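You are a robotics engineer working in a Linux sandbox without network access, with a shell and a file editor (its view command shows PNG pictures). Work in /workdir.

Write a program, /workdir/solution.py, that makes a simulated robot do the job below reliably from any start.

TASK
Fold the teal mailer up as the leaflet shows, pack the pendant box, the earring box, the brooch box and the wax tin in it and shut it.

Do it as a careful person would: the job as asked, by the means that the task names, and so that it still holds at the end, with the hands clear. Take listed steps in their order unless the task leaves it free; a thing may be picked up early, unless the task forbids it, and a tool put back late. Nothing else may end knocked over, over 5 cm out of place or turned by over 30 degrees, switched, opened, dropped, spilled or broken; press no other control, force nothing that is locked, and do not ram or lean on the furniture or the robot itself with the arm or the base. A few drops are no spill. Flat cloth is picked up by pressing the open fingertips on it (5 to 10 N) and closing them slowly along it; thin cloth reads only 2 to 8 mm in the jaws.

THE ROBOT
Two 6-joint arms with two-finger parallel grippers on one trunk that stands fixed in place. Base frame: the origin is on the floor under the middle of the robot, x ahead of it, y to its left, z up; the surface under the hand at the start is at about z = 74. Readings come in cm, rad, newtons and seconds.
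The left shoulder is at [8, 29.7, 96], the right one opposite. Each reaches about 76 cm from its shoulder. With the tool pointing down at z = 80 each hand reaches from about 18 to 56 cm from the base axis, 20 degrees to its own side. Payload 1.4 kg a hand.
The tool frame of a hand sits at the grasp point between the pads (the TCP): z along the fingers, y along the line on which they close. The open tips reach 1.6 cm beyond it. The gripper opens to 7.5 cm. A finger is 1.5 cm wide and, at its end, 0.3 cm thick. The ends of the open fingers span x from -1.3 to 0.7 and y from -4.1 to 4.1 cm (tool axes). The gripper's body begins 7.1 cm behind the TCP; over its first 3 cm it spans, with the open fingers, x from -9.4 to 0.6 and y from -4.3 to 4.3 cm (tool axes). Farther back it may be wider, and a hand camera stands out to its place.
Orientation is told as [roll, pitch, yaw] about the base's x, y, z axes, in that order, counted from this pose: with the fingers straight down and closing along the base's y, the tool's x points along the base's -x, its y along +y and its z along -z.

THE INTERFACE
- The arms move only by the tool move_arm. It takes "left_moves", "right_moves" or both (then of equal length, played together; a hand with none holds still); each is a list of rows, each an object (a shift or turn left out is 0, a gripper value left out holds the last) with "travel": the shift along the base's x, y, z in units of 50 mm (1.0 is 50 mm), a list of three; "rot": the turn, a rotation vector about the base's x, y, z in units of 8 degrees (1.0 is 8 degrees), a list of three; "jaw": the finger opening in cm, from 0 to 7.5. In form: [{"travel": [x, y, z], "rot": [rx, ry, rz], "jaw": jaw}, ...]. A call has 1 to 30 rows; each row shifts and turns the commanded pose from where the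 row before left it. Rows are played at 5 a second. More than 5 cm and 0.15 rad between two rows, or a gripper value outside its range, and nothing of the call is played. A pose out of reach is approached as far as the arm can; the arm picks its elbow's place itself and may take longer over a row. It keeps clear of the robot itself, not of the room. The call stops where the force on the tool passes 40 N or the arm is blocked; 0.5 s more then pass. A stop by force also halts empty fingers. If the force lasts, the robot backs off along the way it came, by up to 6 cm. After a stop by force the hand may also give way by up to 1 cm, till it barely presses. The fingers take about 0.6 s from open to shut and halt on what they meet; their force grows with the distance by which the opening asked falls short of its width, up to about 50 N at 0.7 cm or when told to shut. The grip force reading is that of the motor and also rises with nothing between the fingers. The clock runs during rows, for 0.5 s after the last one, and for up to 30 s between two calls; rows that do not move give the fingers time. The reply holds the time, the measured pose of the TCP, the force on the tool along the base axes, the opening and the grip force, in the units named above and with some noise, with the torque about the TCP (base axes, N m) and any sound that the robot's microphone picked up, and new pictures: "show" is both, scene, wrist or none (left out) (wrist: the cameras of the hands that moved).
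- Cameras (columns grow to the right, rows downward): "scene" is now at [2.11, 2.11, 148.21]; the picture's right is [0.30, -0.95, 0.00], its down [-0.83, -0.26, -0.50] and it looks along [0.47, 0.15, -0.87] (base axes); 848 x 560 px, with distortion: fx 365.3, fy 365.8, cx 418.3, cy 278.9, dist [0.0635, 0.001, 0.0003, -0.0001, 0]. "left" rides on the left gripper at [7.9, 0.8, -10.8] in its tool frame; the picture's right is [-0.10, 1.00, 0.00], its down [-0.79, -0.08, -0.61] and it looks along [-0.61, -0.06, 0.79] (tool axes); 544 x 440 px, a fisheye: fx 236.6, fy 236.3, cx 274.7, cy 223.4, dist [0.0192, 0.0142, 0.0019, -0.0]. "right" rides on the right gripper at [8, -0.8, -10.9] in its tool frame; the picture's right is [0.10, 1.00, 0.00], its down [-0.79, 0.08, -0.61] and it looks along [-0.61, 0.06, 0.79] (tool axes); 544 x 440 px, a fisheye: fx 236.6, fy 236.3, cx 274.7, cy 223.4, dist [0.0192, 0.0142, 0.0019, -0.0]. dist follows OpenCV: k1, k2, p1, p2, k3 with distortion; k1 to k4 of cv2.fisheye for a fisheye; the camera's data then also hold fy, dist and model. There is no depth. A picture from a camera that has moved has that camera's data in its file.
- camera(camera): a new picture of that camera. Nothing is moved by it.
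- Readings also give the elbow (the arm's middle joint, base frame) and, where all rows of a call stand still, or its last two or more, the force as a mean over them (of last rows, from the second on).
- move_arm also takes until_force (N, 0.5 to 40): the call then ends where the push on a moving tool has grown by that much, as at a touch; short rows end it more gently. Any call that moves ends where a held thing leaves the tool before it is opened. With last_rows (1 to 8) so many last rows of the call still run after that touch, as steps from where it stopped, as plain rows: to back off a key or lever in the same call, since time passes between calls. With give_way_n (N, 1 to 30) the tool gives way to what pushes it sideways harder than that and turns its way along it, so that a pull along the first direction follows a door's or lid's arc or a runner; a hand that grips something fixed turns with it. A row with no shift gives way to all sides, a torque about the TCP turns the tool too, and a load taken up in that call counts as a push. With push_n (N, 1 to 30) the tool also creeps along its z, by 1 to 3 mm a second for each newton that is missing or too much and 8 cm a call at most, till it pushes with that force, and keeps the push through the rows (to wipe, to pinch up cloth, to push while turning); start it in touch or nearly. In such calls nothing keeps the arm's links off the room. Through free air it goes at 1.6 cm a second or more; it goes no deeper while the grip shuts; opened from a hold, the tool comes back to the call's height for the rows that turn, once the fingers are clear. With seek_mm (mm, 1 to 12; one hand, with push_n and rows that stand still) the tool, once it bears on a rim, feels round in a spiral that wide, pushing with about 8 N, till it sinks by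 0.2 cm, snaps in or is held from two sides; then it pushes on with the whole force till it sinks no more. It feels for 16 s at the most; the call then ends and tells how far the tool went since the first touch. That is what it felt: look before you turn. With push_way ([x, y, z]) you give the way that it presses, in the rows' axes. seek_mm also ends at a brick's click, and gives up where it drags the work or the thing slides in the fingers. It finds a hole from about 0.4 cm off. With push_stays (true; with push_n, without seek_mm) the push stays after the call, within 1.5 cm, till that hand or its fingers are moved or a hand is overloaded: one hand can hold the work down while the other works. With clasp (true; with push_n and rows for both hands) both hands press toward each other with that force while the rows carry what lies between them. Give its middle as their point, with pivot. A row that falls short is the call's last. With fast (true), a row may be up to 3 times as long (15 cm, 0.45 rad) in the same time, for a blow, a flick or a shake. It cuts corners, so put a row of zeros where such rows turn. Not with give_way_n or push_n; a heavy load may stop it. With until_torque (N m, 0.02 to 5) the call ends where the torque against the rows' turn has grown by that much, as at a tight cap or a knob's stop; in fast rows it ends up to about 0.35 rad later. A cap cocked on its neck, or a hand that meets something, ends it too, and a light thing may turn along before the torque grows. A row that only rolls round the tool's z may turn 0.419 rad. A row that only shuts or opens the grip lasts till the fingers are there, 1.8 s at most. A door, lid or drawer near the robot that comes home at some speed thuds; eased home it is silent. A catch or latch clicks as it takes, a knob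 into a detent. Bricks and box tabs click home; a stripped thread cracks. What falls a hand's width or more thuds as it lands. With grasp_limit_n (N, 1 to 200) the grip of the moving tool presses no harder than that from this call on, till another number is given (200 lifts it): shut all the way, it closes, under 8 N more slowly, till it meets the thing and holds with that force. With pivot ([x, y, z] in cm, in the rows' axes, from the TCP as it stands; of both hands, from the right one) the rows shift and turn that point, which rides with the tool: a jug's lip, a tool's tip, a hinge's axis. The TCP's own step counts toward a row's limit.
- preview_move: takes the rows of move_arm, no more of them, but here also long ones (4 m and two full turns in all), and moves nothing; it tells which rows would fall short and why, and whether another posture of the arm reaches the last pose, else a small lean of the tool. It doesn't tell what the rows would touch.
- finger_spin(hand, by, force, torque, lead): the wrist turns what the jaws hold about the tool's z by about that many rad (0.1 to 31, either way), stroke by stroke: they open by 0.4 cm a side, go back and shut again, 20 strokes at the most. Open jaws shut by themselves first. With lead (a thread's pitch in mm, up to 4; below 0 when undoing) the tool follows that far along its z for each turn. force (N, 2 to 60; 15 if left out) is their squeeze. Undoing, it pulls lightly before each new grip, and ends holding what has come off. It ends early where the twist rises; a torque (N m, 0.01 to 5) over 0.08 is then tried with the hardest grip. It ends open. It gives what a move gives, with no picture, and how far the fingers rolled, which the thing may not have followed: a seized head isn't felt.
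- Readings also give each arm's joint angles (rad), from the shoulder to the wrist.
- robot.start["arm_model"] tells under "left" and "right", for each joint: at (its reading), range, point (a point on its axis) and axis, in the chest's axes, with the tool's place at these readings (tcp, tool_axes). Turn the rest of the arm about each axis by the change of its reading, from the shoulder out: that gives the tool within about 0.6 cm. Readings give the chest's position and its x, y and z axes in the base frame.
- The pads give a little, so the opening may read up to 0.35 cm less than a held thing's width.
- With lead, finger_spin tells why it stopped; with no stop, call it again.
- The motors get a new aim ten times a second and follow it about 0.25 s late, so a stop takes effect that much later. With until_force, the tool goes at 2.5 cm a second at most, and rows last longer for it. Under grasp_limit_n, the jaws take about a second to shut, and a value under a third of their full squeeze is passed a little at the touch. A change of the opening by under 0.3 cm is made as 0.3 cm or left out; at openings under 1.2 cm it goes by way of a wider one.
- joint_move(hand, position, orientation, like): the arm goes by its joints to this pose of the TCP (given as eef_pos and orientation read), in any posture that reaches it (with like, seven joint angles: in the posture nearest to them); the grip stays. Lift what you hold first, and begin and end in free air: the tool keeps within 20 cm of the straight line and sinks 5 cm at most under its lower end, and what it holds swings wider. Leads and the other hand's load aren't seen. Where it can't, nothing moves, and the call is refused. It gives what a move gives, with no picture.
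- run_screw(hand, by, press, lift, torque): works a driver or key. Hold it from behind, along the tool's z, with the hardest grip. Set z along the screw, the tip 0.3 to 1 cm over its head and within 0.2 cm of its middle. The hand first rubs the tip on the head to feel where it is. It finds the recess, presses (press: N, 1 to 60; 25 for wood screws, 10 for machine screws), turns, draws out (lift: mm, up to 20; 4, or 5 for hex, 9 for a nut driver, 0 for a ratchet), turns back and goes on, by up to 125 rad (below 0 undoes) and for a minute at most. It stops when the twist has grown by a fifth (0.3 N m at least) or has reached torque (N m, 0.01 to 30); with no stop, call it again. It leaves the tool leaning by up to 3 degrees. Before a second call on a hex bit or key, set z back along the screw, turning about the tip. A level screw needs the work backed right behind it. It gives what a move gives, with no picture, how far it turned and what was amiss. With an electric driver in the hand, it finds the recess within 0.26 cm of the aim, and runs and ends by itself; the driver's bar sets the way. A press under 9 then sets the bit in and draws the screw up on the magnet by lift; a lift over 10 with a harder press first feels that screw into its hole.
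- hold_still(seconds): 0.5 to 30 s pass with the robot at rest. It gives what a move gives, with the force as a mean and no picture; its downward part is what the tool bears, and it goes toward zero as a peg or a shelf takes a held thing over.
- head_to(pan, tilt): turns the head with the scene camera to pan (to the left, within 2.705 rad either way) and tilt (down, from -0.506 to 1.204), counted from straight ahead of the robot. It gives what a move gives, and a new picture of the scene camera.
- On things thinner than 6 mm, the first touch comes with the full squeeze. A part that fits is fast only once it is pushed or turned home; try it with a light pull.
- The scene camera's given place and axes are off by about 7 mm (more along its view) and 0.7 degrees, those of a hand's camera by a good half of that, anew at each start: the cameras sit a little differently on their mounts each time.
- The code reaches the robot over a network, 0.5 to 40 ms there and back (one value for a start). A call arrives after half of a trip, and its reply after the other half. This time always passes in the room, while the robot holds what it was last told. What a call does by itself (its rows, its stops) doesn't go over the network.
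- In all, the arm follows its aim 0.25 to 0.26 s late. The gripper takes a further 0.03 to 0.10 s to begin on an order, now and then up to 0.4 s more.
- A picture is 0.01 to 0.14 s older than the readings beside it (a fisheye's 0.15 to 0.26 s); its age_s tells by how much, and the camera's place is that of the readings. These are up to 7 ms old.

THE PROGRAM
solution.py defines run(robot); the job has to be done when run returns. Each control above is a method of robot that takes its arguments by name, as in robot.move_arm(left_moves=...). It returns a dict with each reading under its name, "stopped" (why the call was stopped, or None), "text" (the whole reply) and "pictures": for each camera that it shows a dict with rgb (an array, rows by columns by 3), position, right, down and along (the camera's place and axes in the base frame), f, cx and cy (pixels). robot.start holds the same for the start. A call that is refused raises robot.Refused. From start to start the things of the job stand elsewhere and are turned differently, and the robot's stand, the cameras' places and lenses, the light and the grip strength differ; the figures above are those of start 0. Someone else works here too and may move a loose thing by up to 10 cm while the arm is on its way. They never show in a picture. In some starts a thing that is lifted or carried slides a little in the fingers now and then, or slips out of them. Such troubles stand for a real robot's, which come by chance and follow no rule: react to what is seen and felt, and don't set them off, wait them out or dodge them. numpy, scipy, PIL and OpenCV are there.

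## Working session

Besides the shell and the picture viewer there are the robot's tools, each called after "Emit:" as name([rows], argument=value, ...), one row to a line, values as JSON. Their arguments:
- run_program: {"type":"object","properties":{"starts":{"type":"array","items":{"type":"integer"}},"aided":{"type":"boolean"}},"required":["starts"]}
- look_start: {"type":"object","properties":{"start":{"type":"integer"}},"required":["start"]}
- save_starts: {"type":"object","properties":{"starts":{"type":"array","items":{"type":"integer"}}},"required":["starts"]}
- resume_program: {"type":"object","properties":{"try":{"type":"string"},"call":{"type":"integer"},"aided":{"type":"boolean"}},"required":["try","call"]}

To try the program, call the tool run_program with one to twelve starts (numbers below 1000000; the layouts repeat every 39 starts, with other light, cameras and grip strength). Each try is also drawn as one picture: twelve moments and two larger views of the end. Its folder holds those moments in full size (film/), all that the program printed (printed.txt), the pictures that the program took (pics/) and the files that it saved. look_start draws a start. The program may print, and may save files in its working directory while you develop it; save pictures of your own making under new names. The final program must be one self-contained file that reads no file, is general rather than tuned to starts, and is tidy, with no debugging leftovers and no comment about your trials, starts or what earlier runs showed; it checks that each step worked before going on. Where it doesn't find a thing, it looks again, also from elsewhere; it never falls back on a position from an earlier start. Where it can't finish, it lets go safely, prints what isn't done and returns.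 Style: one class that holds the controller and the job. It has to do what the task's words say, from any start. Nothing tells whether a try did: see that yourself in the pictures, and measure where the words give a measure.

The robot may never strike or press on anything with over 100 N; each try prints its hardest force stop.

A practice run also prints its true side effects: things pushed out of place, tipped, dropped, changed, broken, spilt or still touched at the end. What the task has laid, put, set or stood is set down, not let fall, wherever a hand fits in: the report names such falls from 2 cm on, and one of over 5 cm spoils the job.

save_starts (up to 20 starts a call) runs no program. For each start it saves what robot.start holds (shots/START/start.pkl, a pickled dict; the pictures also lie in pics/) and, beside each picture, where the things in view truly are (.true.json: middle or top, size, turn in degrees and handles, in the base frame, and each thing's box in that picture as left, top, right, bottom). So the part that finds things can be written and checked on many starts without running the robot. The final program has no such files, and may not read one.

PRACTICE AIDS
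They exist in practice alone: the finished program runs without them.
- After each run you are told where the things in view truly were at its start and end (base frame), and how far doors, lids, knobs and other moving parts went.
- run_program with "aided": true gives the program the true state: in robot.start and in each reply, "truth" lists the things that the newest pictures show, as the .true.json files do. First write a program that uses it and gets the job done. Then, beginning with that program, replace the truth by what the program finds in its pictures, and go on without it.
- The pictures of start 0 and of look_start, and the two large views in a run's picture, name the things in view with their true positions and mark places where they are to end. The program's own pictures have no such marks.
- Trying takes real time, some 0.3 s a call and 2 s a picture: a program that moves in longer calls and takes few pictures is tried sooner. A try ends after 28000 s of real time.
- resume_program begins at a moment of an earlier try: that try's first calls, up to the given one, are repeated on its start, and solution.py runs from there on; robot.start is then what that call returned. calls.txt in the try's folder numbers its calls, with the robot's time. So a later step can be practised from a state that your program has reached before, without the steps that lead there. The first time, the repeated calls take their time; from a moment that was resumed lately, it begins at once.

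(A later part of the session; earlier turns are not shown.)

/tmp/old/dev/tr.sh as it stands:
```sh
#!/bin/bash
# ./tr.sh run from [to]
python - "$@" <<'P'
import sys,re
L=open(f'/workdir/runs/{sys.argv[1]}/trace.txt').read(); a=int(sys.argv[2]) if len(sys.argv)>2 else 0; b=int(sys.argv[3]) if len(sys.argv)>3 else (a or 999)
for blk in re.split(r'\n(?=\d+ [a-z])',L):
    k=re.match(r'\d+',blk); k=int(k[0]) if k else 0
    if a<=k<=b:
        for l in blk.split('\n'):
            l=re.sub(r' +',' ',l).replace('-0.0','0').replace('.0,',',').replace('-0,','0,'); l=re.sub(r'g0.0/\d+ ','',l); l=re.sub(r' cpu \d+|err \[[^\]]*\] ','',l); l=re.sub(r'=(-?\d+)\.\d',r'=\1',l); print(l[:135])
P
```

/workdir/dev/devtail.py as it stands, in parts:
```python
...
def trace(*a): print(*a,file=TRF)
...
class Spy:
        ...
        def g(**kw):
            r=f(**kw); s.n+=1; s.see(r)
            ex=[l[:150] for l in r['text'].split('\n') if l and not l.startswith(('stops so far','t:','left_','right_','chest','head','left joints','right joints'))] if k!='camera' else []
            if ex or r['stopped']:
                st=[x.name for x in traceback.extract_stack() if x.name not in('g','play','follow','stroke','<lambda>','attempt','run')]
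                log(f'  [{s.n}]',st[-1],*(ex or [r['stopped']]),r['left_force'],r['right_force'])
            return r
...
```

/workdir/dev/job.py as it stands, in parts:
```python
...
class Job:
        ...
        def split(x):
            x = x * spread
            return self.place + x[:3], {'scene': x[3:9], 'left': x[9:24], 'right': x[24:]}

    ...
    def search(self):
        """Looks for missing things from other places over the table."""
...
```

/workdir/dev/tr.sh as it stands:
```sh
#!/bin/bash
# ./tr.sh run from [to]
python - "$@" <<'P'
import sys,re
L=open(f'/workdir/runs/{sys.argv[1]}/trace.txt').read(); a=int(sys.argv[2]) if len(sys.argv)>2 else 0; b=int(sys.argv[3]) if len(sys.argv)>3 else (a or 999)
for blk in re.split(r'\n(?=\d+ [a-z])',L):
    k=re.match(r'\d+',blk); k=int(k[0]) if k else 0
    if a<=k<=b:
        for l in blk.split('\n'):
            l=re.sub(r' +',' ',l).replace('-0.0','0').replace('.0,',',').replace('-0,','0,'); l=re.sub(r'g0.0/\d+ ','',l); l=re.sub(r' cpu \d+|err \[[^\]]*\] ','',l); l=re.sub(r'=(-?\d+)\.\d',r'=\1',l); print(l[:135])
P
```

```bash
cd /workdir/dev; ./tr.sh 126_start244 25 26 | tail -22; for r in 126_start205 126_start209 126_start224 126_start229 126_start232 126_start233 126_start199; do echo $r; grep -B6 -A1 "heard: click" ../runs/$r/trace.txt | grep -E "seat_t|roll_s" | sed -E 's/ +/ /g; s/=(-?[0-9]+)\.[0-9]/=\1/g' | cut -c1-130; done
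```

```text
 430 roll_s r -0.4,11.4,4.8 e0.1,0.1,0.0 g7.5/0 F-1,0,0 o -0.5,7.6,5.1 F1,0,14 
 432 roll_s r -0.4,7.6,7.8 e0.1,0.1,0 g7.5/0 F0,-2,2 o -0.6,7.6,5.1 F2,2,13 RfrontE=87 RbackE=87 Router=82
 434 roll_s r -0.4,8.1,7.0 e0.1,0.1,0 g5.5/0 F-1,-2,0 o -0.6,7.6,5.1 F1,2,14 
 436 roll_s r -0.3,7.1,6.2 e0.1,0,0.2 g5.2/0 F0,-1,-1 o -0.6,7.5,5.1 F1,0,14 Router=84 Rtop=70
 438 roll_s l -0.7,7.7,4.2 e-0.6,0.3,-0.4 g2.2/0 F3,2,16 o -0.3,7.1,6.2 F0,-1,-1 RfrontE=89 LbackE=78
 440 roll_s r -0.5,7,1.0 e-0.1,0,0 g3.8/0 F0,0,3 o -0.8,7.6,4.3 F2,1,14 LfrontE=82 RbackE=89 Router=88 Rtop=91 Rinner=56
 442 roll_s r -0.4,8.3,1.1 e0.1,-0.1,0.1 g0.9/18 F3,2,-2 o -0.8,7.5,4.3 F1,1,14 LfrontE=84 Router=89 Rtop=70 Rinner=109
 444 seat_t r -0.4,8.3,1.3 e0.1,-0.2,0.0 g1.4/0 F0,-1,0 o -0.8,7.5,4.3 F2,0,13 Rinner=102
 446 seat_t r -0.3,8.5,4.3 e0.2,-0.1,-0.2 g1.4/0 F0,-1,-2 o -0.8,7.5,4.3 F1,0,15 
 448 seat_t r -0.4,8.3,4.3 e0.1,-0.2,-0.1 g0.9/16 F2,1,-0 o -0.8,7.5,4.3 F0,0,15 Rinner=109
 450 let_go l -0.3,7.3,5.0 e-0.2,-0.1,0.4 g3.0/0 F-1,0,1 LfrontE=80
 453 seat_t r -1.1,9.1,3.7 e-0.6,0.6,-0.6 g0.9/14 F0,1,7 front=86 back=81 Rtop=72 42.4 -0.5 -1.0
 455 seat_t r -1.1,9.1,3.6 e-0.6,0.6,-0.6 g0.9/15 F-1,0,12 Rtop=73 Rinner=106
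 [456] seat_tab heard: click [1.1, 0.8, 0.3] [-3.1, 0.8, 16.6]
 457 seat_t r -1.2,9.2,3.4 e-0.7,0.7,-0.7 g0.9/16 F-3,1,17 Rtop=79 Rinner=100
 458 let_go r -0.3,8.5,4.1 e0.2,0,-0.1 g7.5/0 F-1,0,-1 
 [463] t876 P[41.4 -0.4 -0. ] | front=88? back=87? RfrontE=89 RbackE=88? Router=90 Rtop=80 Rinner=100 | BAD Rtop 97/80, Rinner 91/100 |
26 press the right tab home
 464 travel r -1.6,6.5,6.8 e0.1,0,0 g3.0/0 F-1,-1,1 
 465 bear r -1.7,6.5,5.5 e0.1,0.1,-0.1 g3.0/0 F0,0,8 
 466 bear r -1.8,6.7,5.2 e-0.1,0.3,-0.5 g3.0/0 F2,1,17 
 [471] t897 P[41.4 -0.3 -0.1] | Rtop=94 Rinner=86 | fit 0.000
126_start205
 434 seat_t r -0.5,8.4,1.4 e0.0,-0.1,0.1 g1.4/1 F1,1,-3 o -0.8,7.5,4.1 F2,0,16 
 436 seat_t r -0.6,8.4,4.5 e-0.1,-0.1,-0.0 g1.4/0 F1,-0,-1 o -0.8,7.5,4.1 F1,-1,15 Louter=1
 438 seat_t r -0.6,8.4,4.5 e-0.1,-0.1,0.0 g0.9/15 F0,-0,-1 o -0.8,7.5,4.1 F1,1,15 Rtop=68 Rinner=109
 443 seat_t r -1.1,8.8,4.0 e-0.6,0.3,-0.3 g0.9/15 F-1,0,10 front=86 back=81 42.2 -0.6 -1.0
 445 seat_t r -1.1,8.9,3.8 e-0.6,0.4,-0.4 g0.9/16 F-2,-1,14 Rtop=75 Rinner=105
 [446] seat_tab heard: click [-0.2, -0.3, 0.0] [-3.5, -0.2, 19.1]
 447 seat_t r -1.2,8.9,3.7 e-0.7,0.4,-0.5 g0.9/16 F-4,-0,19 Rtop=79 Rinner=100
 535 roll_s l -0.6,8.4,1.0 e-0.2,-0.1,-0.1 g1.4/16 F-2,3,2 o -1.5,8.6,3.4 F1,0,4 Ltop=70 Linner=103
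 537 seat_t l -0.6,8.6,1.2 e-0.2,0.1,-0.1 g1.4/0 F0,0,0 o -1.5,8.6,3.4 F-1,1,7 Linner=106
 539 seat_t l -0.6,8.6,4.3 e-0.1,0.1,-0.1 g1.4/0 F-0,0,-0 o -1.5,8.6,3.4 F1,0,8 
 541 seat_t l -0.6,8.7,4.3 e-0.1,0.2,-0.1 g0.9/12 F-1,0,0 o -1.5,8.6,3.4 F0,0,7 Linner=109
 546 seat_t l -0.8,8.7,4.1 e-0.3,0.2,-0.2 g0.9/14 F0,-1,12 Ltop=74 Linner=105
 [547] seat_tab heard: click [-0.6, -1.1, 16.3] [0.1, 0.0, 0.3]
 548 seat_t l -0.8,8.8,3.9 e-0.4,0.3,-0.4 g0.9/15 F-1,-1,16 Ltop=81 Linner=98
126_start209
 388 seat_t r -0.7,8.4,1.3 e-0.2,-0.1,-0.0 g1.4/0 F1,-0,-1 o -0.8,7.6,4.2 F1,2,15 Rinner=105
 390 seat_t r -0.8,8.4,4.4 e-0.3,-0.1,-0.1 g1.4/0 F-0,-0,-1 o -0.8,7.6,4.2 F1,-0,15 
 392 seat_t r -0.7,8.5,4.4 e-0.2,-0.0,-0.1 g0.9/17 F2,1,0 o -0.8,7.6,4.2 F1,0,15 Rinner=111
 397 seat_t r -1.0,8.6,4.2 e-0.5,0.1,-0.1 g0.9/17 F-1,-0,13 front=86 back=81
 399 seat_t r -1.0,8.7,4.0 e-0.5,0.2,-0.2 g0.9/13 F-1,-0,16 Rtop=74 Rinner=105
 [400] seat_tab heard: click [0.6, -0.1, 0.9] [-3.1, 0.4, 17.1]
 401 seat_t r -1.1,8.8,3.8 e-0.6,0.3,-0.3 g0.9/15 F-3,0,17 Rtop=79 Rinner=100
 491 seat_t l -0.6,8.4,1.3 e-0.1,-0.1,-0.0 g1.4/0 F-0,0,-2 o -1.6,8.6,3.4 F1,1,5 Linner=106
 493 seat_t l -0.6,8.5,4.4 e-0.1,0.0,-0.0 g1.4/0 F-0,0,-2 o -1.6,8.6,3.4 F-0,1,6 
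 495 seat_t l -0.6,8.4,4.5 e-0.1,-0.1,0.1 g0.9/13 F-1,0,0 o -1.6,8.6,3.4 F2,-0,6 Ltop=69 Linner=109
 500 seat_t l -0.8,8.6,4.2 e-0.3,0.1,-0.1 g0.9/13 F-1,-1,11 Ltop=71
 502 seat_t l -0.8,8.7,4.1 e-0.4,0.2,-0.1 g0.9/13 F-4,0,16 Ltop=73 Linner=106
 [503] seat_tab heard: click [-2.4, -0.5, 17.8] [0.3, -1.1, 0.1]
 504 seat_t l -1.0,8.8,3.9 e-0.5,0.3,-0.2 g0.9/15 F-2,-0,18 Ltop=81 Linner=98
126_start224
 410 roll_s l -0.7,8.5,1.1 e-0.2,0.0,0.0 g0.9/34 F-0,0,-3 o -0.7,7.4,4.5 F0,-0,17 LbackE=89 Ltop=70 Linner=109
 412 seat_t l -0.6,8.5,1.3 e-0.1,0.0,0.0 g1.4/0 F1,0,-0 o -0.7,7.4,4.5 F-0,-1,16 Linner=107
 414 seat_t l -0.6,8.5,4.4 e-0.2,0.0,-0.1 g1.4/0 F-0,0,-1 o -0.7,7.4,4.5 F0,0,16 RfrontE=85
 416 seat_t l -0.6,8.5,4.5 e-0.1,-0.0,0.0 g0.9/11 F-0,-0,0 o -0.7,7.4,4.5 F1,-1,15 
 421 seat_t l -1.0,8.7,4.1 e-0.5,0.2,-0.2 g0.9/11 F-2,-1,10 front=85 back=81 Ltop=76 Linner=104 42.0 1.6 2.0
 [422] seat_tab heard: click [-2.4, 1.4, 12.7] [0.3, -0.5, 0.7]
 423 seat_t l -1.0,8.7,4.0 e-0.5,0.2,-0.3 g0.9/12 F-2,1,13 Ltop=80 Linner=100
 511 roll_s r -0.7,8.4,0.9 e-0.3,-0.1,-0.1 g0.9/29 F0,0,-2 o -1.4,8.7,3.2 F-2,0,8 Rtop=71 Rinner=109
 513 seat_t r -0.6,8.4,1.2 e-0.1,-0.1,-0.1 g1.4/0 F0,0,-0 o -1.4,8.7,3.2 F-1,-1,7 Rinner=106
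 515 seat_t r -0.6,8.6,4.2 e-0.1,0.1,-0.2 g1.4/0 F0,-2,-1 o -1.4,8.7,3.2 F-1,0,7 
 517 seat_t r -0.6,8.6,4.3 e-0.1,0.1,-0.2 g0.9/16 F2,1,-1 o -1.4,8.7,3.3 F-1,-1,8 Rtop=69 Rinner=110
 522 seat_t r -0.8,8.6,4.1 e-0.3,0.1,-0.2 g0.9/16 F-1,-1,12 Rtop=72 Rinner=107
 [523] seat_tab heard: click [-0.4, 0.0, 0.0] [-2.4, -0.4, 15.8]
 524 seat_t r -0.8,8.7,3.9 e-0.4,0.2,-0.4 g0.9/17 F-2,-0,16 Rtop=80 Rinner=100
126_start229
 421 seat_t l -0.4,8.4,1.3 e0.1,-0.1,0.0 g1.4/0 F-1,1,-1 o -0.6,7.3,4.4 F0,-0,20 
 423 seat_t l -0.5,8.4,4.5 e-0.0,-0.1,-0.0 g1.4/0 F1,-1,-0 o -0.6,7.3,4.4 F1,-0,19 
 425 seat_t l -0.5,8.5,4.5 e0.0,-0.0,0.0 g0.9/14 F1,0,0 o -0.6,7.3,4.4 F0,-1,20 Louter=90 Ltop=68 Linner=110
 430 seat_t l -0.6,8.6,4.2 e-0.2,0.1,-0.1 g0.9/15 F-2,1,12 front=85 back=81 Ltop=70
 432 seat_t l -0.7,8.6,4.0 e-0.2,0.1,-0.2 g0.9/15 F-3,1,18 Ltop=76 Linner=103
 [433] seat_tab heard: click [-3.0, -0.1, 19.7] [0.4, -0.4, 0.2]
 434 seat_t l -0.8,8.7,3.9 e-0.3,0.2,-0.2 g0.9/16 F-3,-0,20 front=88 back=85 Ltop=81 Linner=98
 533 seat_t r -0.6,8.4,1.3 e-0.1,-0.1,-0.0 g1.4/0 F0,0,-1 o -1.6,8.7,3.3 F0,0,6 Rinner=106
 535 seat_t r -0.6,8.5,4.4 e-0.1,-0.0,-0.1 g1.4/0 F0,-0,-1 o -1.6,8.7,3.3 F-0,0,8 
 537 seat_t r -0.6,8.4,4.5 e-0.1,-0.1,0.0 g0.9/16 F2,0,0 o -1.6,8.7,3.3 F-1,0,7 Rinner=110
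 542 seat_t r -0.7,8.6,4.3 e-0.2,0.1,0.0 g0.9/16 F-1,-1,12 
 544 seat_t r -0.7,8.6,4.1 e-0.3,0.1,-0.1 g0.9/18 F-2,-1,15 Rtop=76 Rinner=104
 [545] seat_tab heard: click [1.2, -0.1, -0.1] [0.1, 0.4, 14.9]
 546 seat_t r -0.8,8.6,3.8 e-0.4,0.1,-0.3 g0.9/13 F0,0,15 Rtop=92 Rinner=87
126_start232
 400 seat_t l -3.8,10.1,1.6 e-3.3,1.6,-2.4 g0.9/11 F-0,-1,4 Louter=90 Ltop=73 40.3 2.4 4.0
 402 seat_t l -4.0,10.3,1.3 e-3.5,1.8,-2.6 g0.9/12 F1,-0,2 
 404 seat_t l -0.5,8.7,4.1 e-0.0,0.2,-0.0 g1.4/0 F0,-0,-0 Ltop=70 43.3 1.4 5.0
 406 seat_t l -0.4,8.6,3.8 e0.1,0.1,0.1 g1.4/0 F-2,2,1 
 408 seat_t l -0.4,8.6,3.8 e0.1,0.1,0.1 g0.9/12 F-1,-0,-1 Linner=110 43.3 1.1 5.0
 410 seat_t l -0.5,8.7,3.5 e-0.0,0.2,0.0 g0.9/13 F-2,1,12 Ltop=76 Linner=103
 [411] seat_tab heard: click [-2.4, 0.3, 15.0] [0.2, 0.0, -0.2]
 412 seat_t l -0.5,8.7,3.4 e-0.0,0.2,-0.1 g0.9/14 F-2,0,15 front=87 back=85 Ltop=80 Linner=99
 539 roll_s r -0.4,11.3,4.9 e0.0,-0.0,0.0 g7.5/0 F-0,-1,2 o -1.6,8.6,3.4 F-1,-1,8 
 541 roll_s r -0.4,7.6,7.8 e0.1,0.1,-0.0 g7.5/0 F-2,-3,2 o -1.5,8.6,3.4 F-0,1,8 RfrontE=89 RbackE=88 Router=84
 543 roll_s r -0.4,8.0,7.0 e0.0,-0.0,0.1 g5.5/0 F0,-1,1 o -1.5,8.6,3.4 F-1,0,9 Router=87
 545 roll_s r -0.4,7.1,6.2 e0.0,-0.1,0.2 g5.2/0 F-1,-2,-1 o -1.5,8.6,3.4 F-1,-0,8 Rtop=71
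 547 roll_s r -0.7,7.1,1.0 e-0.2,-0.0,-0.0 g3.8/2 F-2,-2,3 o -1.5,8.6,3.4 F-1,0,8 Rtop=98 Rinner=49
 549 roll_s r -0.6,8.3,1.1 e-0.1,-0.2,0.0 g0.9/11 F2,2,-1 o -1.5,8.7,3.4 F-2,1,8 Router=89 Rtop=70 Rinner=109
 [550] seat_tab heard: click [-1.2, -0.3, 8.0] [0.5, -0.6, -1.2]
 551 seat_t r -0.5,8.5,1.3 e-0.1,0.0,-0.0 g1.4/0 F0,-1,-1 o -1.5,8.7,3.4 F-1,-0,8 Rtop=81 Rinner=97
126_start233
 387 roll_s l -0.4,8.2,1.2 e0.0,-0.3,0.1 g1.5/14 F-1,0,0 o -0.6,7.6,4.1 F2,0,15 RbackE=79 Ltop=73 Linner=98
 389 seat_t l -0.5,8.4,1.3 e0.0,-0.1,0.1 g1.4/0 F-1,-1,-1 o -0.6,7.6,4.1 F2,-0,16 Ltop=71 Linner=103
 391 seat_t l -0.6,8.4,4.4 e-0.1,-0.1,-0.1 g1.4/0 F-1,0,-1 o -0.6,7.6,4.1 F2,-1,14 Lwing=9
 393 seat_t l -0.5,8.5,4.5 e-0.0,0.0,0.0 g0.9/10 F-0,0,1 o -0.6,7.6,4.1 F2,-1,16 LfrontE=89 Ltop=69 Linner=109
 398 seat_t l -0.8,8.7,4.1 e-0.3,0.2,-0.2 g0.9/11 F-0,0,11 front=85 back=82 Ltop=77 Linner=102
 [399] seat_tab heard: click [-1.3, -0.3, 14.4] [0.2, 0.1, -0.3]
 400 seat_t l -0.8,8.7,3.9 e-0.3,0.2,-0.3 g0.9/11 F-1,-0,14 front=88 back=85 Ltop=80 Linner=100
 488 roll_s r -0.7,8.5,0.9 e-0.2,0.1,-0.1 g0.9/34 F1,-1,0 o -1.5,8.6,3.3 F-2,0,8 Rtop=70 Rinner=109
 490 seat_t r -0.6,8.6,1.2 e-0.1,0.1,-0.1 g1.4/0 F-2,0,0 o -1.5,8.6,3.3 F-0,0,8 Rinner=107
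 492 seat_t r -0.6,8.6,4.4 e-0.1,0.1,-0.1 g1.4/0 F-0,0,-1 o -1.5,8.6,3.3 F1,0,7 
 494 seat_t r -0.6,8.7,4.4 e-0.1,0.2,-0.1 g0.9/12 F0,1,0 o -1.5,8.6,3.3 F-1,0,7 Rtop=69 Rinner=110
 499 seat_t r -0.8,8.7,4.1 e-0.4,0.2,-0.2 g0.9/12 F-2,-0,11 
 [500] seat_tab heard: click [0.6, -0.2, -0.2] [-2.5, -0.9, 14.8]
 501 seat_t r -0.9,8.8,3.9 e-0.4,0.3,-0.3 g0.9/14 F-2,-1,15 Rtop=81 Rinner=99
126_start199
 407 seat_t l -0.9,8.5,4.1 e-0.4,0.0,-0.2 g0.9/25 F1,0,10 front=86 back=81 lid=1
 409 seat_t l -0.9,8.6,4.0 e-0.4,0.1,-0.2 g0.9/26 F-2,-0,16 
 411 seat_t l -1.0,8.8,3.9 e-0.5,0.3,-0.2 g0.9/25 F-3,0,23 
 413 seat_t l -1.3,8.9,3.6 e-0.8,0.4,-0.5 g0.9/26 F-3,1,23 Ltop=70 Linner=109
 415 seat_t l -1.4,9.0,3.2 e-0.9,0.5,-0.8 g0.9/26 F-2,-0,25 Ltop=73 Linner=107
 417 seat_t l -1.5,9.0,3.1 e-1.0,0.5,-0.8 g0.9/28 F-0,-0,27 Ltop=78 Linner=101
 [418] seat_tab heard: click [-0.2, -0.3, -0.5] [0.5, 0.5, 0.1]
 419 seat_t l -0.4,8.3,4.2 e0.1,-0.2,0.1 g1.4/0 F-0,-0,-0 back=88 Linner=99 42.6 -0.3 -1.0
 515 seat_t r -0.4,8.3,1.2 e0.1,-0.2,-0.1 g1.4/0 F-1,-1,0 o -1.6,8.6,3.5 F-1,2,9 Rinner=106
 517 seat_t r -0.4,8.4,4.2 e0.0,-0.1,-0.2 g1.4/0 F1,0,-2 o -1.6,8.6,3.5 F-2,1,10 
 519 seat_t r -0.5,8.3,4.3 e0.0,-0.2,-0.2 g0.9/16 F-1,-2,-0 o -1.6,8.6,3.5 F-1,1,9 Rtop=69 Rinner=110
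 524 seat_t r -0.6,8.5,4.1 e-0.1,-0.0,-0.2 g0.9/16 F0,0,9 
 526 seat_t r -0.7,8.5,4.0 e-0.2,0.0,-0.2 g0.9/17 F0,0,13 Rtop=75 Rinner=105
 [527] seat_tab heard: click [-0.9, -1.6, -1.0] [0.6, 1.0, 13.6]
 528 seat_t r -0.8,8.7,3.8 e-0.3,0.2,-0.4 g0.9/12 F1,1,14 Rtop=81 Rinner=98
```

```bash
cd /workdir/dev; cat > /tmp/seat.py <<'P'
import glob,re
for f in sorted(glob.glob('/workdir/runs/*/trace.txt')):
    run=f.split('/')[-2]
    if int(run[:3])<100: continue
    for b in re.split(r'\n(?=\d+ [a-z])',open(f).read()):
        m=re.match(r'(\d+) roll the (\w+) wall',b)
        if not m: continue
        o=[]
        for l in b.split('\n'):
            if 'heard' in l: o.append('CLICK')
            x=re.match(r' \d+ seat_t \w (\S+) e\S+ g(\S+)/(\d+) F\S+,(\S+)',l)
            if x:
                if float(x[2])>=1.35 and int(x[3])<6: o.append('|') if not o or o[-1]!='|' else 0
                else: o.append(f"{x[3]}{'w' if float(x[2])>1.05 else ''}:{x[4]}")
        s=' '.join(o)
        if len(o)>7 or re.search(r'\b[2-5]\dw?:',s): print(run,m[1],m[2][0],s[:200])
P
python /tmp/seat.py; sed -n 548,560p ../runs/126_start244/calls.txt | cut -c1-250
```

```text
100_start112 34 l | 11:1 10:2 11:2 11:10 11:14 12:17 12:19 13:18 13:19 14:19 2w:-0 1w:1 14:1 14:5 14:4 14:4 14:13 14:19 15:21 10:14 10:15 1w:-0 2w:-1 32:0 31:7 31:7 31:9 32:8 32:17 31:23 31:23 31:26 2w:-0
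101_start112 34 l | 11:-0 9:1 10:3 10:10 11:14 10:15 11:16 11:16 11:16 12:17 | 8:-0 8:3 8:3 8:4 8:12 9:13 8:13 9:13 | 7:-0 6:2 7:2 7:2 7:8 6:9 7:10 1w:-0
102_start112 34 l | 5w:-4 9w:1 10w:1 9w:1 10w:2 11:5 11:9 11:15 CLICK 11:16
103_start117 19 l | 9:1 32:1 32:7 32:13 32:16 32:21 32:24 31:25 32:29 | 18:1 18:13 CLICK 18:16
103_start121 22 r CLICK | 22:0 22:14
103_start123 20 r 50w:32 2w:-1 2w:-1 11w:0 10:1 10:6 10:11 11:19 11:23 12:25 11:29 | 10:0 10:9 10:14 10:21 10:22 10:24 10:29 3w:0 2w:-1 14:-1 14:11 11:17 11:26 11:25 11:27 |
103_start123 23 r 16w:-0 10w:-5 10w:-5 11w:-5 13w:1 8w:1 8:1 8:0 9:2 10:3 2w:-1 | 29:-0 30:17 30:21 30:25 30:26 30:28 | 20:0 19:16 19:19 CLICK 21:23
103_start130 19 r | 20:1 20:12 20:17 22:23 CLICK 23:25
103_start154 17 l | 7w:-3 14w:-4 10w:0 10:-1 10:2 11:1 11:3 11:6 | 12:0 13:10 CLICK 13:14
105_start154 21 r CLICK | 20:1 20:15
108_start118 16 l | 6w:-3 16w:-3 11w:0 8w:0 12:1 13:1 13:2 13:3 6w:-0 6w:1 8w:-0 8w:1 8:1 8:2 8:9 8:11 8:12 | 12:0 13:12 CLICK 13:14
108_start126 25 r | 27:-2 27:14 27:17 27:23 29:24 CLICK 29:26
108_start134 25 r | 34:0 34:11 34:20 34:25 34:26 34:29 2w:0 2w:2 13:5 14:14 CLICK 10:11
108_start134 29 l | 29:0 29:10 28:15 29:22 28:25 30:25 CLICK 32:28
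108_start137 15 l | 17:0 17:13 41:16 41:23 41:26 | 12:2 13:15 CLICK 14:18
108_start137 19 r | 20:-0 20:12 20:18 21:23 CLICK 22:24
108_start140 16 l | 6w:-4 16w:-3 11w:1 18w:1 13:1 13:1 15:2 14:4 4w:-2 4w:1 10:-0 10:2 10:1 10:2 11:4 10:10 | 13:0 13:10 CLICK 10:13
108_start143 17 r | 6w:-4 13w:-3 9w:1 9w:1 32:1 32:1 33:3 33:7 32:10 33:14 | 31:-0 31:9 31:11 31:11 31:8 31:7 31:11 31:17 | 6:0 6:1 7:2 7:2 6:8 CLICK 7:11
108_start145 23 l 5w:-1 12w:-6 13w:1 11:0 10:-0 10:-0 11:1 11:2 | 12:0 13:12 CLICK 14:15
126_start199 19 l | 26:-0 25:10 26:16 25:23 26:23 26:25 28:27 CLICK | 33:-0 32:16
126_start232 17 l 12w:-0 55w:-9 55w:-9 14w:-0 9w:0 9w:-0 9:1 10:1 11:4 12:2 | 12:-1 13:12 CLICK 14:15
126_start232 24 r CLICK | 32:1 30:11
126_start244 29 l | 18:-1 18:12 42:18 41:22 41:25 41:26 41:31 | 3w:5 11w:7 12w:18 12w:19 15w:22 14w:23 15w:24 15w:23 15w:22 4w:9 5w:-1 5w:-1 23:-0 24:1 24:0 24:3 24:5 25:4 |
548 1017.2 s move_arm
549 1017.2 s camera
550 1019.4 s move_arm
551 1019.4 s camera
552 1021.0 s move_arm
553 1021.0 s camera
554 1024.6 s move_arm
555 1025.7 s move_arm
556 1025.7 s camera
557 1027.2 s move_arm
558 1027.2 s camera
559 1028.2 s move_arm
560 1028.2 s camera
```

```bash
cd /workdir/dev; cat p8_shut.py; ./tr.sh 126_start244 40
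```

```text
    # ---- shutting ----

    def fold_wing(self, hand):
        """Folds a wing of the lid far in, so that it will enter the side wall. A low push spares the lid's own crease."""
        def pressed(angle, force=(0, 0, 0), reach=3.1):
            along, across = np.array([0, cos(angle), sin(angle)]), np.array([0, -sin(angle), cos(angle)])
            late = np.interp(angle, [30, 120], [0, 1])
            return (rot @ ([14 + 0.9 * late, 7.72, 0.15] + reach * along - 0.3 * across) + shift,
                    lean(55 - 5 * late, 10 + 14 * late, 75 - 20 * late), 0, force)

        rot, shift = fold(self.angles)['lid']
        self.hold_side(OTHER[hand])
        self.reach(hand, *pressed(-15, reach=7.5)[:3], 9)
        self.sweep(hand, pressed, [-25, 0], step=0.8)
        push = np.zeros(3)
        for angle in (15, 28, 40, 50, 62, 76, 92, 110):     # the soft wrist falls behind, and has to catch up as it goes
            self.stroke(hand, [pressed(angle, push)], 0.8)
            push = np.clip(push + 2.5 * (pressed(angle)[0] - self.where(hand)), -6, 6)
        self.stroke(hand, [pressed(130, push / 2), pressed(155, [1, -0.6, 0])], 0.8)
        self.wait(5)
        self.sweep(hand, pressed, [120, 100, 65])
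        self.angles[f'{hand} wing'] = 85
        self.stroke(hand, [(pressed(65)[0] + [0, 5, 1], pressed(65)[1])], 2)

    def bend_tuck(self, hand):
        """Clamps the tuck flap and turns it forward on the upright lid."""
        def clamped(angle, jaw=0, down=0, spare=1.7, lid=0):
            along = np.array([-sin(lid), 0, cos(lid)])
            point = [5.15, 1, 5.46] + 9.96 * along + spare * np.array([-sin(angle), 0, cos(angle)])
            return point, ry(-angle) @ lean(30, 0, -90), jaw, -down * along

        lid = self.angles['lid'] + self.angles['back'] - 90
        self.pin_ridge(OTHER[hand])
        self.reach(hand, *clamped(lid + 10, 5, 0, 6.5, lid)[:3], 22)
        self.stroke(hand, [clamped(lid + 5, 5, lid=lid)], 1.2)
        self.stroke(hand, [clamped(lid + 5, lid=lid)] * 6, grasp_limit_n=25)
        self.sweep(hand, lambda angle: clamped(angle, 0, 3, lid=-angle / 20), [20, 40, 60, 80])
        self.wait(4)
        self.sweep(hand, clamped, [65, 48])
        self.stroke(hand, [clamped(48, 3)] * 3 + [clamped(48, 3, 0, 6.5)], 1.5, grasp_limit_n=200)
        self.angles['tuck'] = 45

    def close_lid(self, hand):
        """Pinches the corner between the lid and the tuck flap, and brings the flap in behind the front wall.

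        A blunt corner would slip out of the jaws and take the mailer with it, so they squeeze it to a sharp one.
        """
        def cornered(lid, pitch, depth=2.0, gap=2.1, down=0, behind=0):
            along, across = np.array([-sin(lid), 0, cos(lid)]), np.array([-cos(lid), 0, -sin(lid)])
            point = [5.15, 2, 5.46] + (9.96 - depth) * along - (0.15 + behind) * across
            return self.to_base(hand, point, ry(-pitch) @ lean(30, 0, -90), gap, [0, 0, -down], [0.7, gap / 2, 1.6])

        start = self.angles['lid']
        pitch = 3 + 0.75 * start
        if start < 15:
            self.pin_ridge(OTHER[hand])
        self.travel(hand, cornered(start, pitch, -4.5, 3.4, behind=1.2), 22)
        for depth in (-2, -1, 0, 1, 2):
            self.follow(hand, [cornered(start, pitch, depth, 3.4, np.interp(depth, [-2, 0], [0, 2.5]), 1.2)], 0.6)
        self.follow(hand, [cornered(start, pitch, 2, 2.7, 3, 0.5)] * 2 + [cornered(start + 3, pitch, down=3)] * 3)
        self.park(OTHER[hand])
        for lid in (15, 30, 45, 58, 65, 72):
            if lid > start + 3:
                self.angles.update(lid=lid, tuck=90)
                self.follow(hand, [cornered(lid, 0.8 * lid, down=2)], 0.7)
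        for stop in ((73, 50, 1.8, 2.5), (74, 35, 1.6, 2.8), (75, 15, 1.6, 3.2), (76, 15, 1.6, 5)):
            self.follow(hand, [cornered(*stop, down=1.5)], 0.7)
        for lid, down in ((82, 2), (90, 3), (92, 6)):
            self.angles['lid'] = lid
            self.follow(hand, [cornered(lid, 12, 1.6, 5, down)], 0.5)
        self.wait(30)

    def press_lid(self, hand):
        """Holds the lid down until its crease has settled, since only friction keeps it shut."""
        def pressing(lid, down):
            point = [5.15 - 8.3 * sin(lid) + 0.15 * cos(lid), 1, 5.46 + 8.3 * cos(lid) + 0.15 * sin(lid)]
            return point, lean(20, 10, -90), 0, [0, 0, -down]

        self.reach(hand, *pressing(self.angles['lid'] - 15, 0)[:3], 12)
        self.stroke(hand, [pressing(85, 1), pressing(91, 5)], 0.5)
        self.angles.update(lid=90, tuck=90)
        self.wait(30)
40 shut the lid
 806 travel r -2.8,6.5,7.4 e-0.1,0,0.1 g3.0/0 F-2,0,0 
 808 bear r -2.8,6.7,5.8 e0,0.2,-0.3 g3.0/0 F-1,0,6 
 810 bear r -3.1,6.7,5.4 e-0.3,0.2,-0.6 g3.0/0 F2,-1,18 
 812 travel l 4.6,1.7,20.1 e-0.2,0.1,0.0 g3.4/0 F5,-3,2 o -3.1,6.7,5.5 F1,0,18 
 814 close_ l 4.8,1.5,17.7 e0,-0.1,0.1 g3.4/0 F0,-2,2 o -3.1,6.7,5.5 F1,0,18 tuck=51
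 816 close_ l 4.6,1.5,16.6 e-0.2,0,0.0 g3.4/0 F-4,1,1 o -3.1,6.7,5.5 F1,0,19 back=90 lid=5 tuck=57 Linner=59
 818 close_ l 4.1,1.6,15.6 e-0.7,0,0.0 g3.4/0 F-4,3,5 o -3.1,6.7,5.5 F2,-1,17 lid=7 tuck=80
 820 close_ l 3.8,1.6,14.7 e-1,0.1,0.1 g3.4/1 F-1,1,8 o -3.1,6.7,5.5 F1,0,18 lid=9 tuck=105
 822 close_ l 3.7,1.6,13.5 e-1.1,0.1,-0.1 g3.4/0 F0,0,4 o -3.1,6.7,5.5 F0,-2,18 lid=1 tuck=123
 [823] close_lid stopped in row 5 (left hand): the held thing left the tool; the commanded pose is now the measured one [1.2, -0.4, 4.2
 825 close_ l 3.5,1.6,13.3 e-0.3,0,-0.3 g2.0/3 F2,0,4 o -3.3,6.6,5.3 F3,-2,22 lid=4 tuck=140
 826 close_ l 3.5,1.6,13.3 e-0.3,0,-0.3 g2.0/3 F2,0,4 o -3.3,6.6,5.3 F3,-2,22 
 829 close_ l 2.2,1.5,13.1 e0,-0.1,-0.2 g2.0/2 F3,-1,3 lid=12 LbackE=86
 831 close_ l 1.2,1.4,12.8 e0.9,-0.2,0.6 g2.0/3 F3,-2,5 lid=17 tuck=147 Linner=69
 833 close_ l 0.7,1.2,12.9 e2.1,-0.4,2.1 g2.0/6 F4,0,8 tuck=159 Linner=77
 835 close_ l 0.2,1.2,13.0 e2.6,-0.4,3.8 g2.1/8 F5,2,12 lid=19 tuck=169 LfrontE=86 Linner=83 43.4 -0.2 -3.0
 837 close_ l -0.3,1.1,13.0 e2.6,-0.5,4.7 g2.2/17 F3,4,14 front=90 tuck=172 Linner=96
 839 close_ l -0.7,1,13.0 e2.4,-0.6,5.7 g2.5/36 F-2,8,22 lid=21 LfrontE=89 LbackE=88 Linner=101
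 841 close_ l -0.7,0.8,12.1 e2.9,-0.8,4.9 g2.5/21 F1,3,16 Linner=92 Lwing=79 41.5 -0.5 1.0
 843 close_ l -0.7,0.4,11.4 e3.5,-1.2,4.1 g2.7/6 F1,2,13 tuck=164 Ltop=42 Linner=82
 845 close_ l -3.6,1,8.1 e0.9,-0.5,0.5 g3.1/2 F0,2,4 lid=16 tuck=142 LfrontE=86 LbackE=86 Linner=74 Lwing=77 37.8 0.0 -2.0
 847 close_ l -4.5,1.1,7.8 e0.9,-0.5,0.6 g5.0/1 F-1,0,10 tuck=111
 849 close_ l -3.9,1.2,7.7 e1.7,-0.4,1.2 g5.0/1 F-6,4,20 lid=19
 851 close_ l -2.6,1.1,7.2 e3.1,-0.5,1.8 g5.0/3 F-3,7,26 tuck=121
 853 close_ l -2.5,1.2,6.9 e3.2,-0.4,1.9 g5.0/5 F-2,6,31 tuck=123
```

```bash
cd /workdir/dev; cat > /tmp/lid.py <<'P'
import glob,re,numpy as np
out=[]
for f in sorted(glob.glob('/workdir/runs/*/trace.txt')):
    run=f.split('/')[-2]
    if int(run[:3])<100: continue
    for b in re.split(r'\n(?=\d+ [a-z])',open(f).read()):
        if not re.match(r'(\d+) shut the lid',b): continue
        e=[np.linalg.norm(eval(x)) for x in re.findall(r' close_ \w \S+ e(\S+) ',b)]
        F=[int(x) for x in re.findall(r' close_ \w \S+ e\S+ g\S+ F\S+,(-?\d+)',b)]
        if e: out.append(f'{run[:3]}_{run[9:]}:{max(e[6:] or [0]):.1f}/{max(F)}')
print(' '.join(out))
P
python /tmp/lid.py; ./tr.sh 126_start233 | sed -n '/shut the lid/,$p'
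```

```text
103_117:1.1/12 103_121:0.6/10 103_130:0.7/11 103_133:0.6/12 108_118:0.7/9 108_122:0.4/13 108_126:0.7/10 108_129:0.5/9 108_134:0.4/10 108_137:0.8/6 108_140:0.7/10 108_143:0.7/9 108_149:0.9/7 108_150:0.5/8 108_155:0.5/13 126_199:0.6/13 126_205:0.8/7 126_209:0.6/9 126_224:0.9/15 126_229:0.8/7 126_232:0.6/8 126_233:0.4/9 126_244:6.2/31
33 shut the lid
 694 travel r -2.8,6.6,7.3 e0,0.1,0.0 g3.0/0 F-2,0,1 
 696 bear r -2.9,6.7,5.8 e-0.1,0.2,-0.2 g3.0/0 F2,1,6 
 698 bear r -3.1,6.8,5.5 e-0.4,0.3,-0.6 g3.0/0 F2,0,19 
 700 travel l 4.5,1.6,19.9 e0,0,-0.1 g3.4/0 F5,-1,2 o -3.1,6.8,5.5 F0,0,19 
 702 close_ l 4.6,1.6,17.6 e0,0,0.0 g3.4/0 F2,-1,1 o -3.1,6.8,5.5 F1,0,19 lid=3 tuck=50
 704 close_ l 4.5,1.6,16.6 e-0.2,0,0.0 g3.4/0 F2,-1,3 o -3.1,6.7,5.5 F1,0,18 lid=6 tuck=58
 706 close_ l 3.9,1.7,15.5 e-0.7,0.1,-0.1 g3.4/1 F-4,1,5 o -3.1,6.7,5.5 F1,1,18 lid=8 tuck=84
 708 close_ l 3.7,1.7,14.8 e-0.9,0.1,0.2 g3.4/0 F-1,1,9 o -3.1,6.7,5.5 F2,0,17 lid=10 tuck=103
 710 close_ l 3.7,1.7,13.5 e-1,0.1,-0.1 g3.4/0 F1,-1,4 o -3.1,6.7,5.5 F1,0,18 lid=6 tuck=126
 712 close_ l 3.4,1.6,13.2 e-0.3,0,-0.4 g2.1/2 F1,-1,5 o -3.1,6.7,5.5 F0,0,18 tuck=138
 715 close_ l 2.2,1.5,13.0 e0,-0.1,-0.2 g2.1/2 F0,-2,0 back=91 lid=12
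 717 close_ l 0.5,1.5,12.2 e0.2,0,0 g2.1/2 F1,0,1 front=89 lid=25
 719 close_ l -1.1,1.6,10.9 e0.3,0,0.1 g1.9/5 F-1,0,3 lid=40 tuck=140 Lwing=86 Rwing=86
 721 close_ l -2.3,1.6,9.3 e0.1,0,0.1 g1.9/4 F1,0,1 lid=53
 723 close_ l -2.8,1.6,8.3 e0,0.1,0 g1.9/4 F-1,0,4 lid=62 tuck=139 Lwing=88 Rwing=88
 725 close_ l -3.1,1.5,7.3 e0,0,0.0 g1.9/5 F2,-1,-0 lid=70
 727 close_ l -3.5,1.6,7.3 e0.1,0,0.1 g2.4/4 F1,0,1 tuck=126
 729 close_ l -4,1.6,7.5 e0.2,0,0.2 g2.8/2 F1,-1,0 tuck=109
 731 close_ l -4.3,1.5,7.6 e0.2,-0.1,0.0 g3.2/0 F-2,2,3 tuck=102
 733 close_ l -5,1.5,7.3 e0.4,-0.1,0.1 g5.0/1 F2,-2,0 42.5 1.1 3.0
 735 close_ l -5.2,1.5,6.6 e0.4,-0.1,0.1 g5.0/0 F-2,1,3 lid=76 tuck=100
 737 close_ l -5.5,1.5,5.4 e0.2,-0.1,0.0 g5.0/1 F0,1,4 lid=87 tuck=92
 739 close_ l -5.7,1.8,4.8 e0,0.2,-0.3 g5.0/1 F0,1,9 lid=91 tuck=88
 [745] t1253 P[41.7 0.7 3.1] | back=91 lid=91 tuck=88 Lwing=89 Rwing=89 | fit 0.000
```

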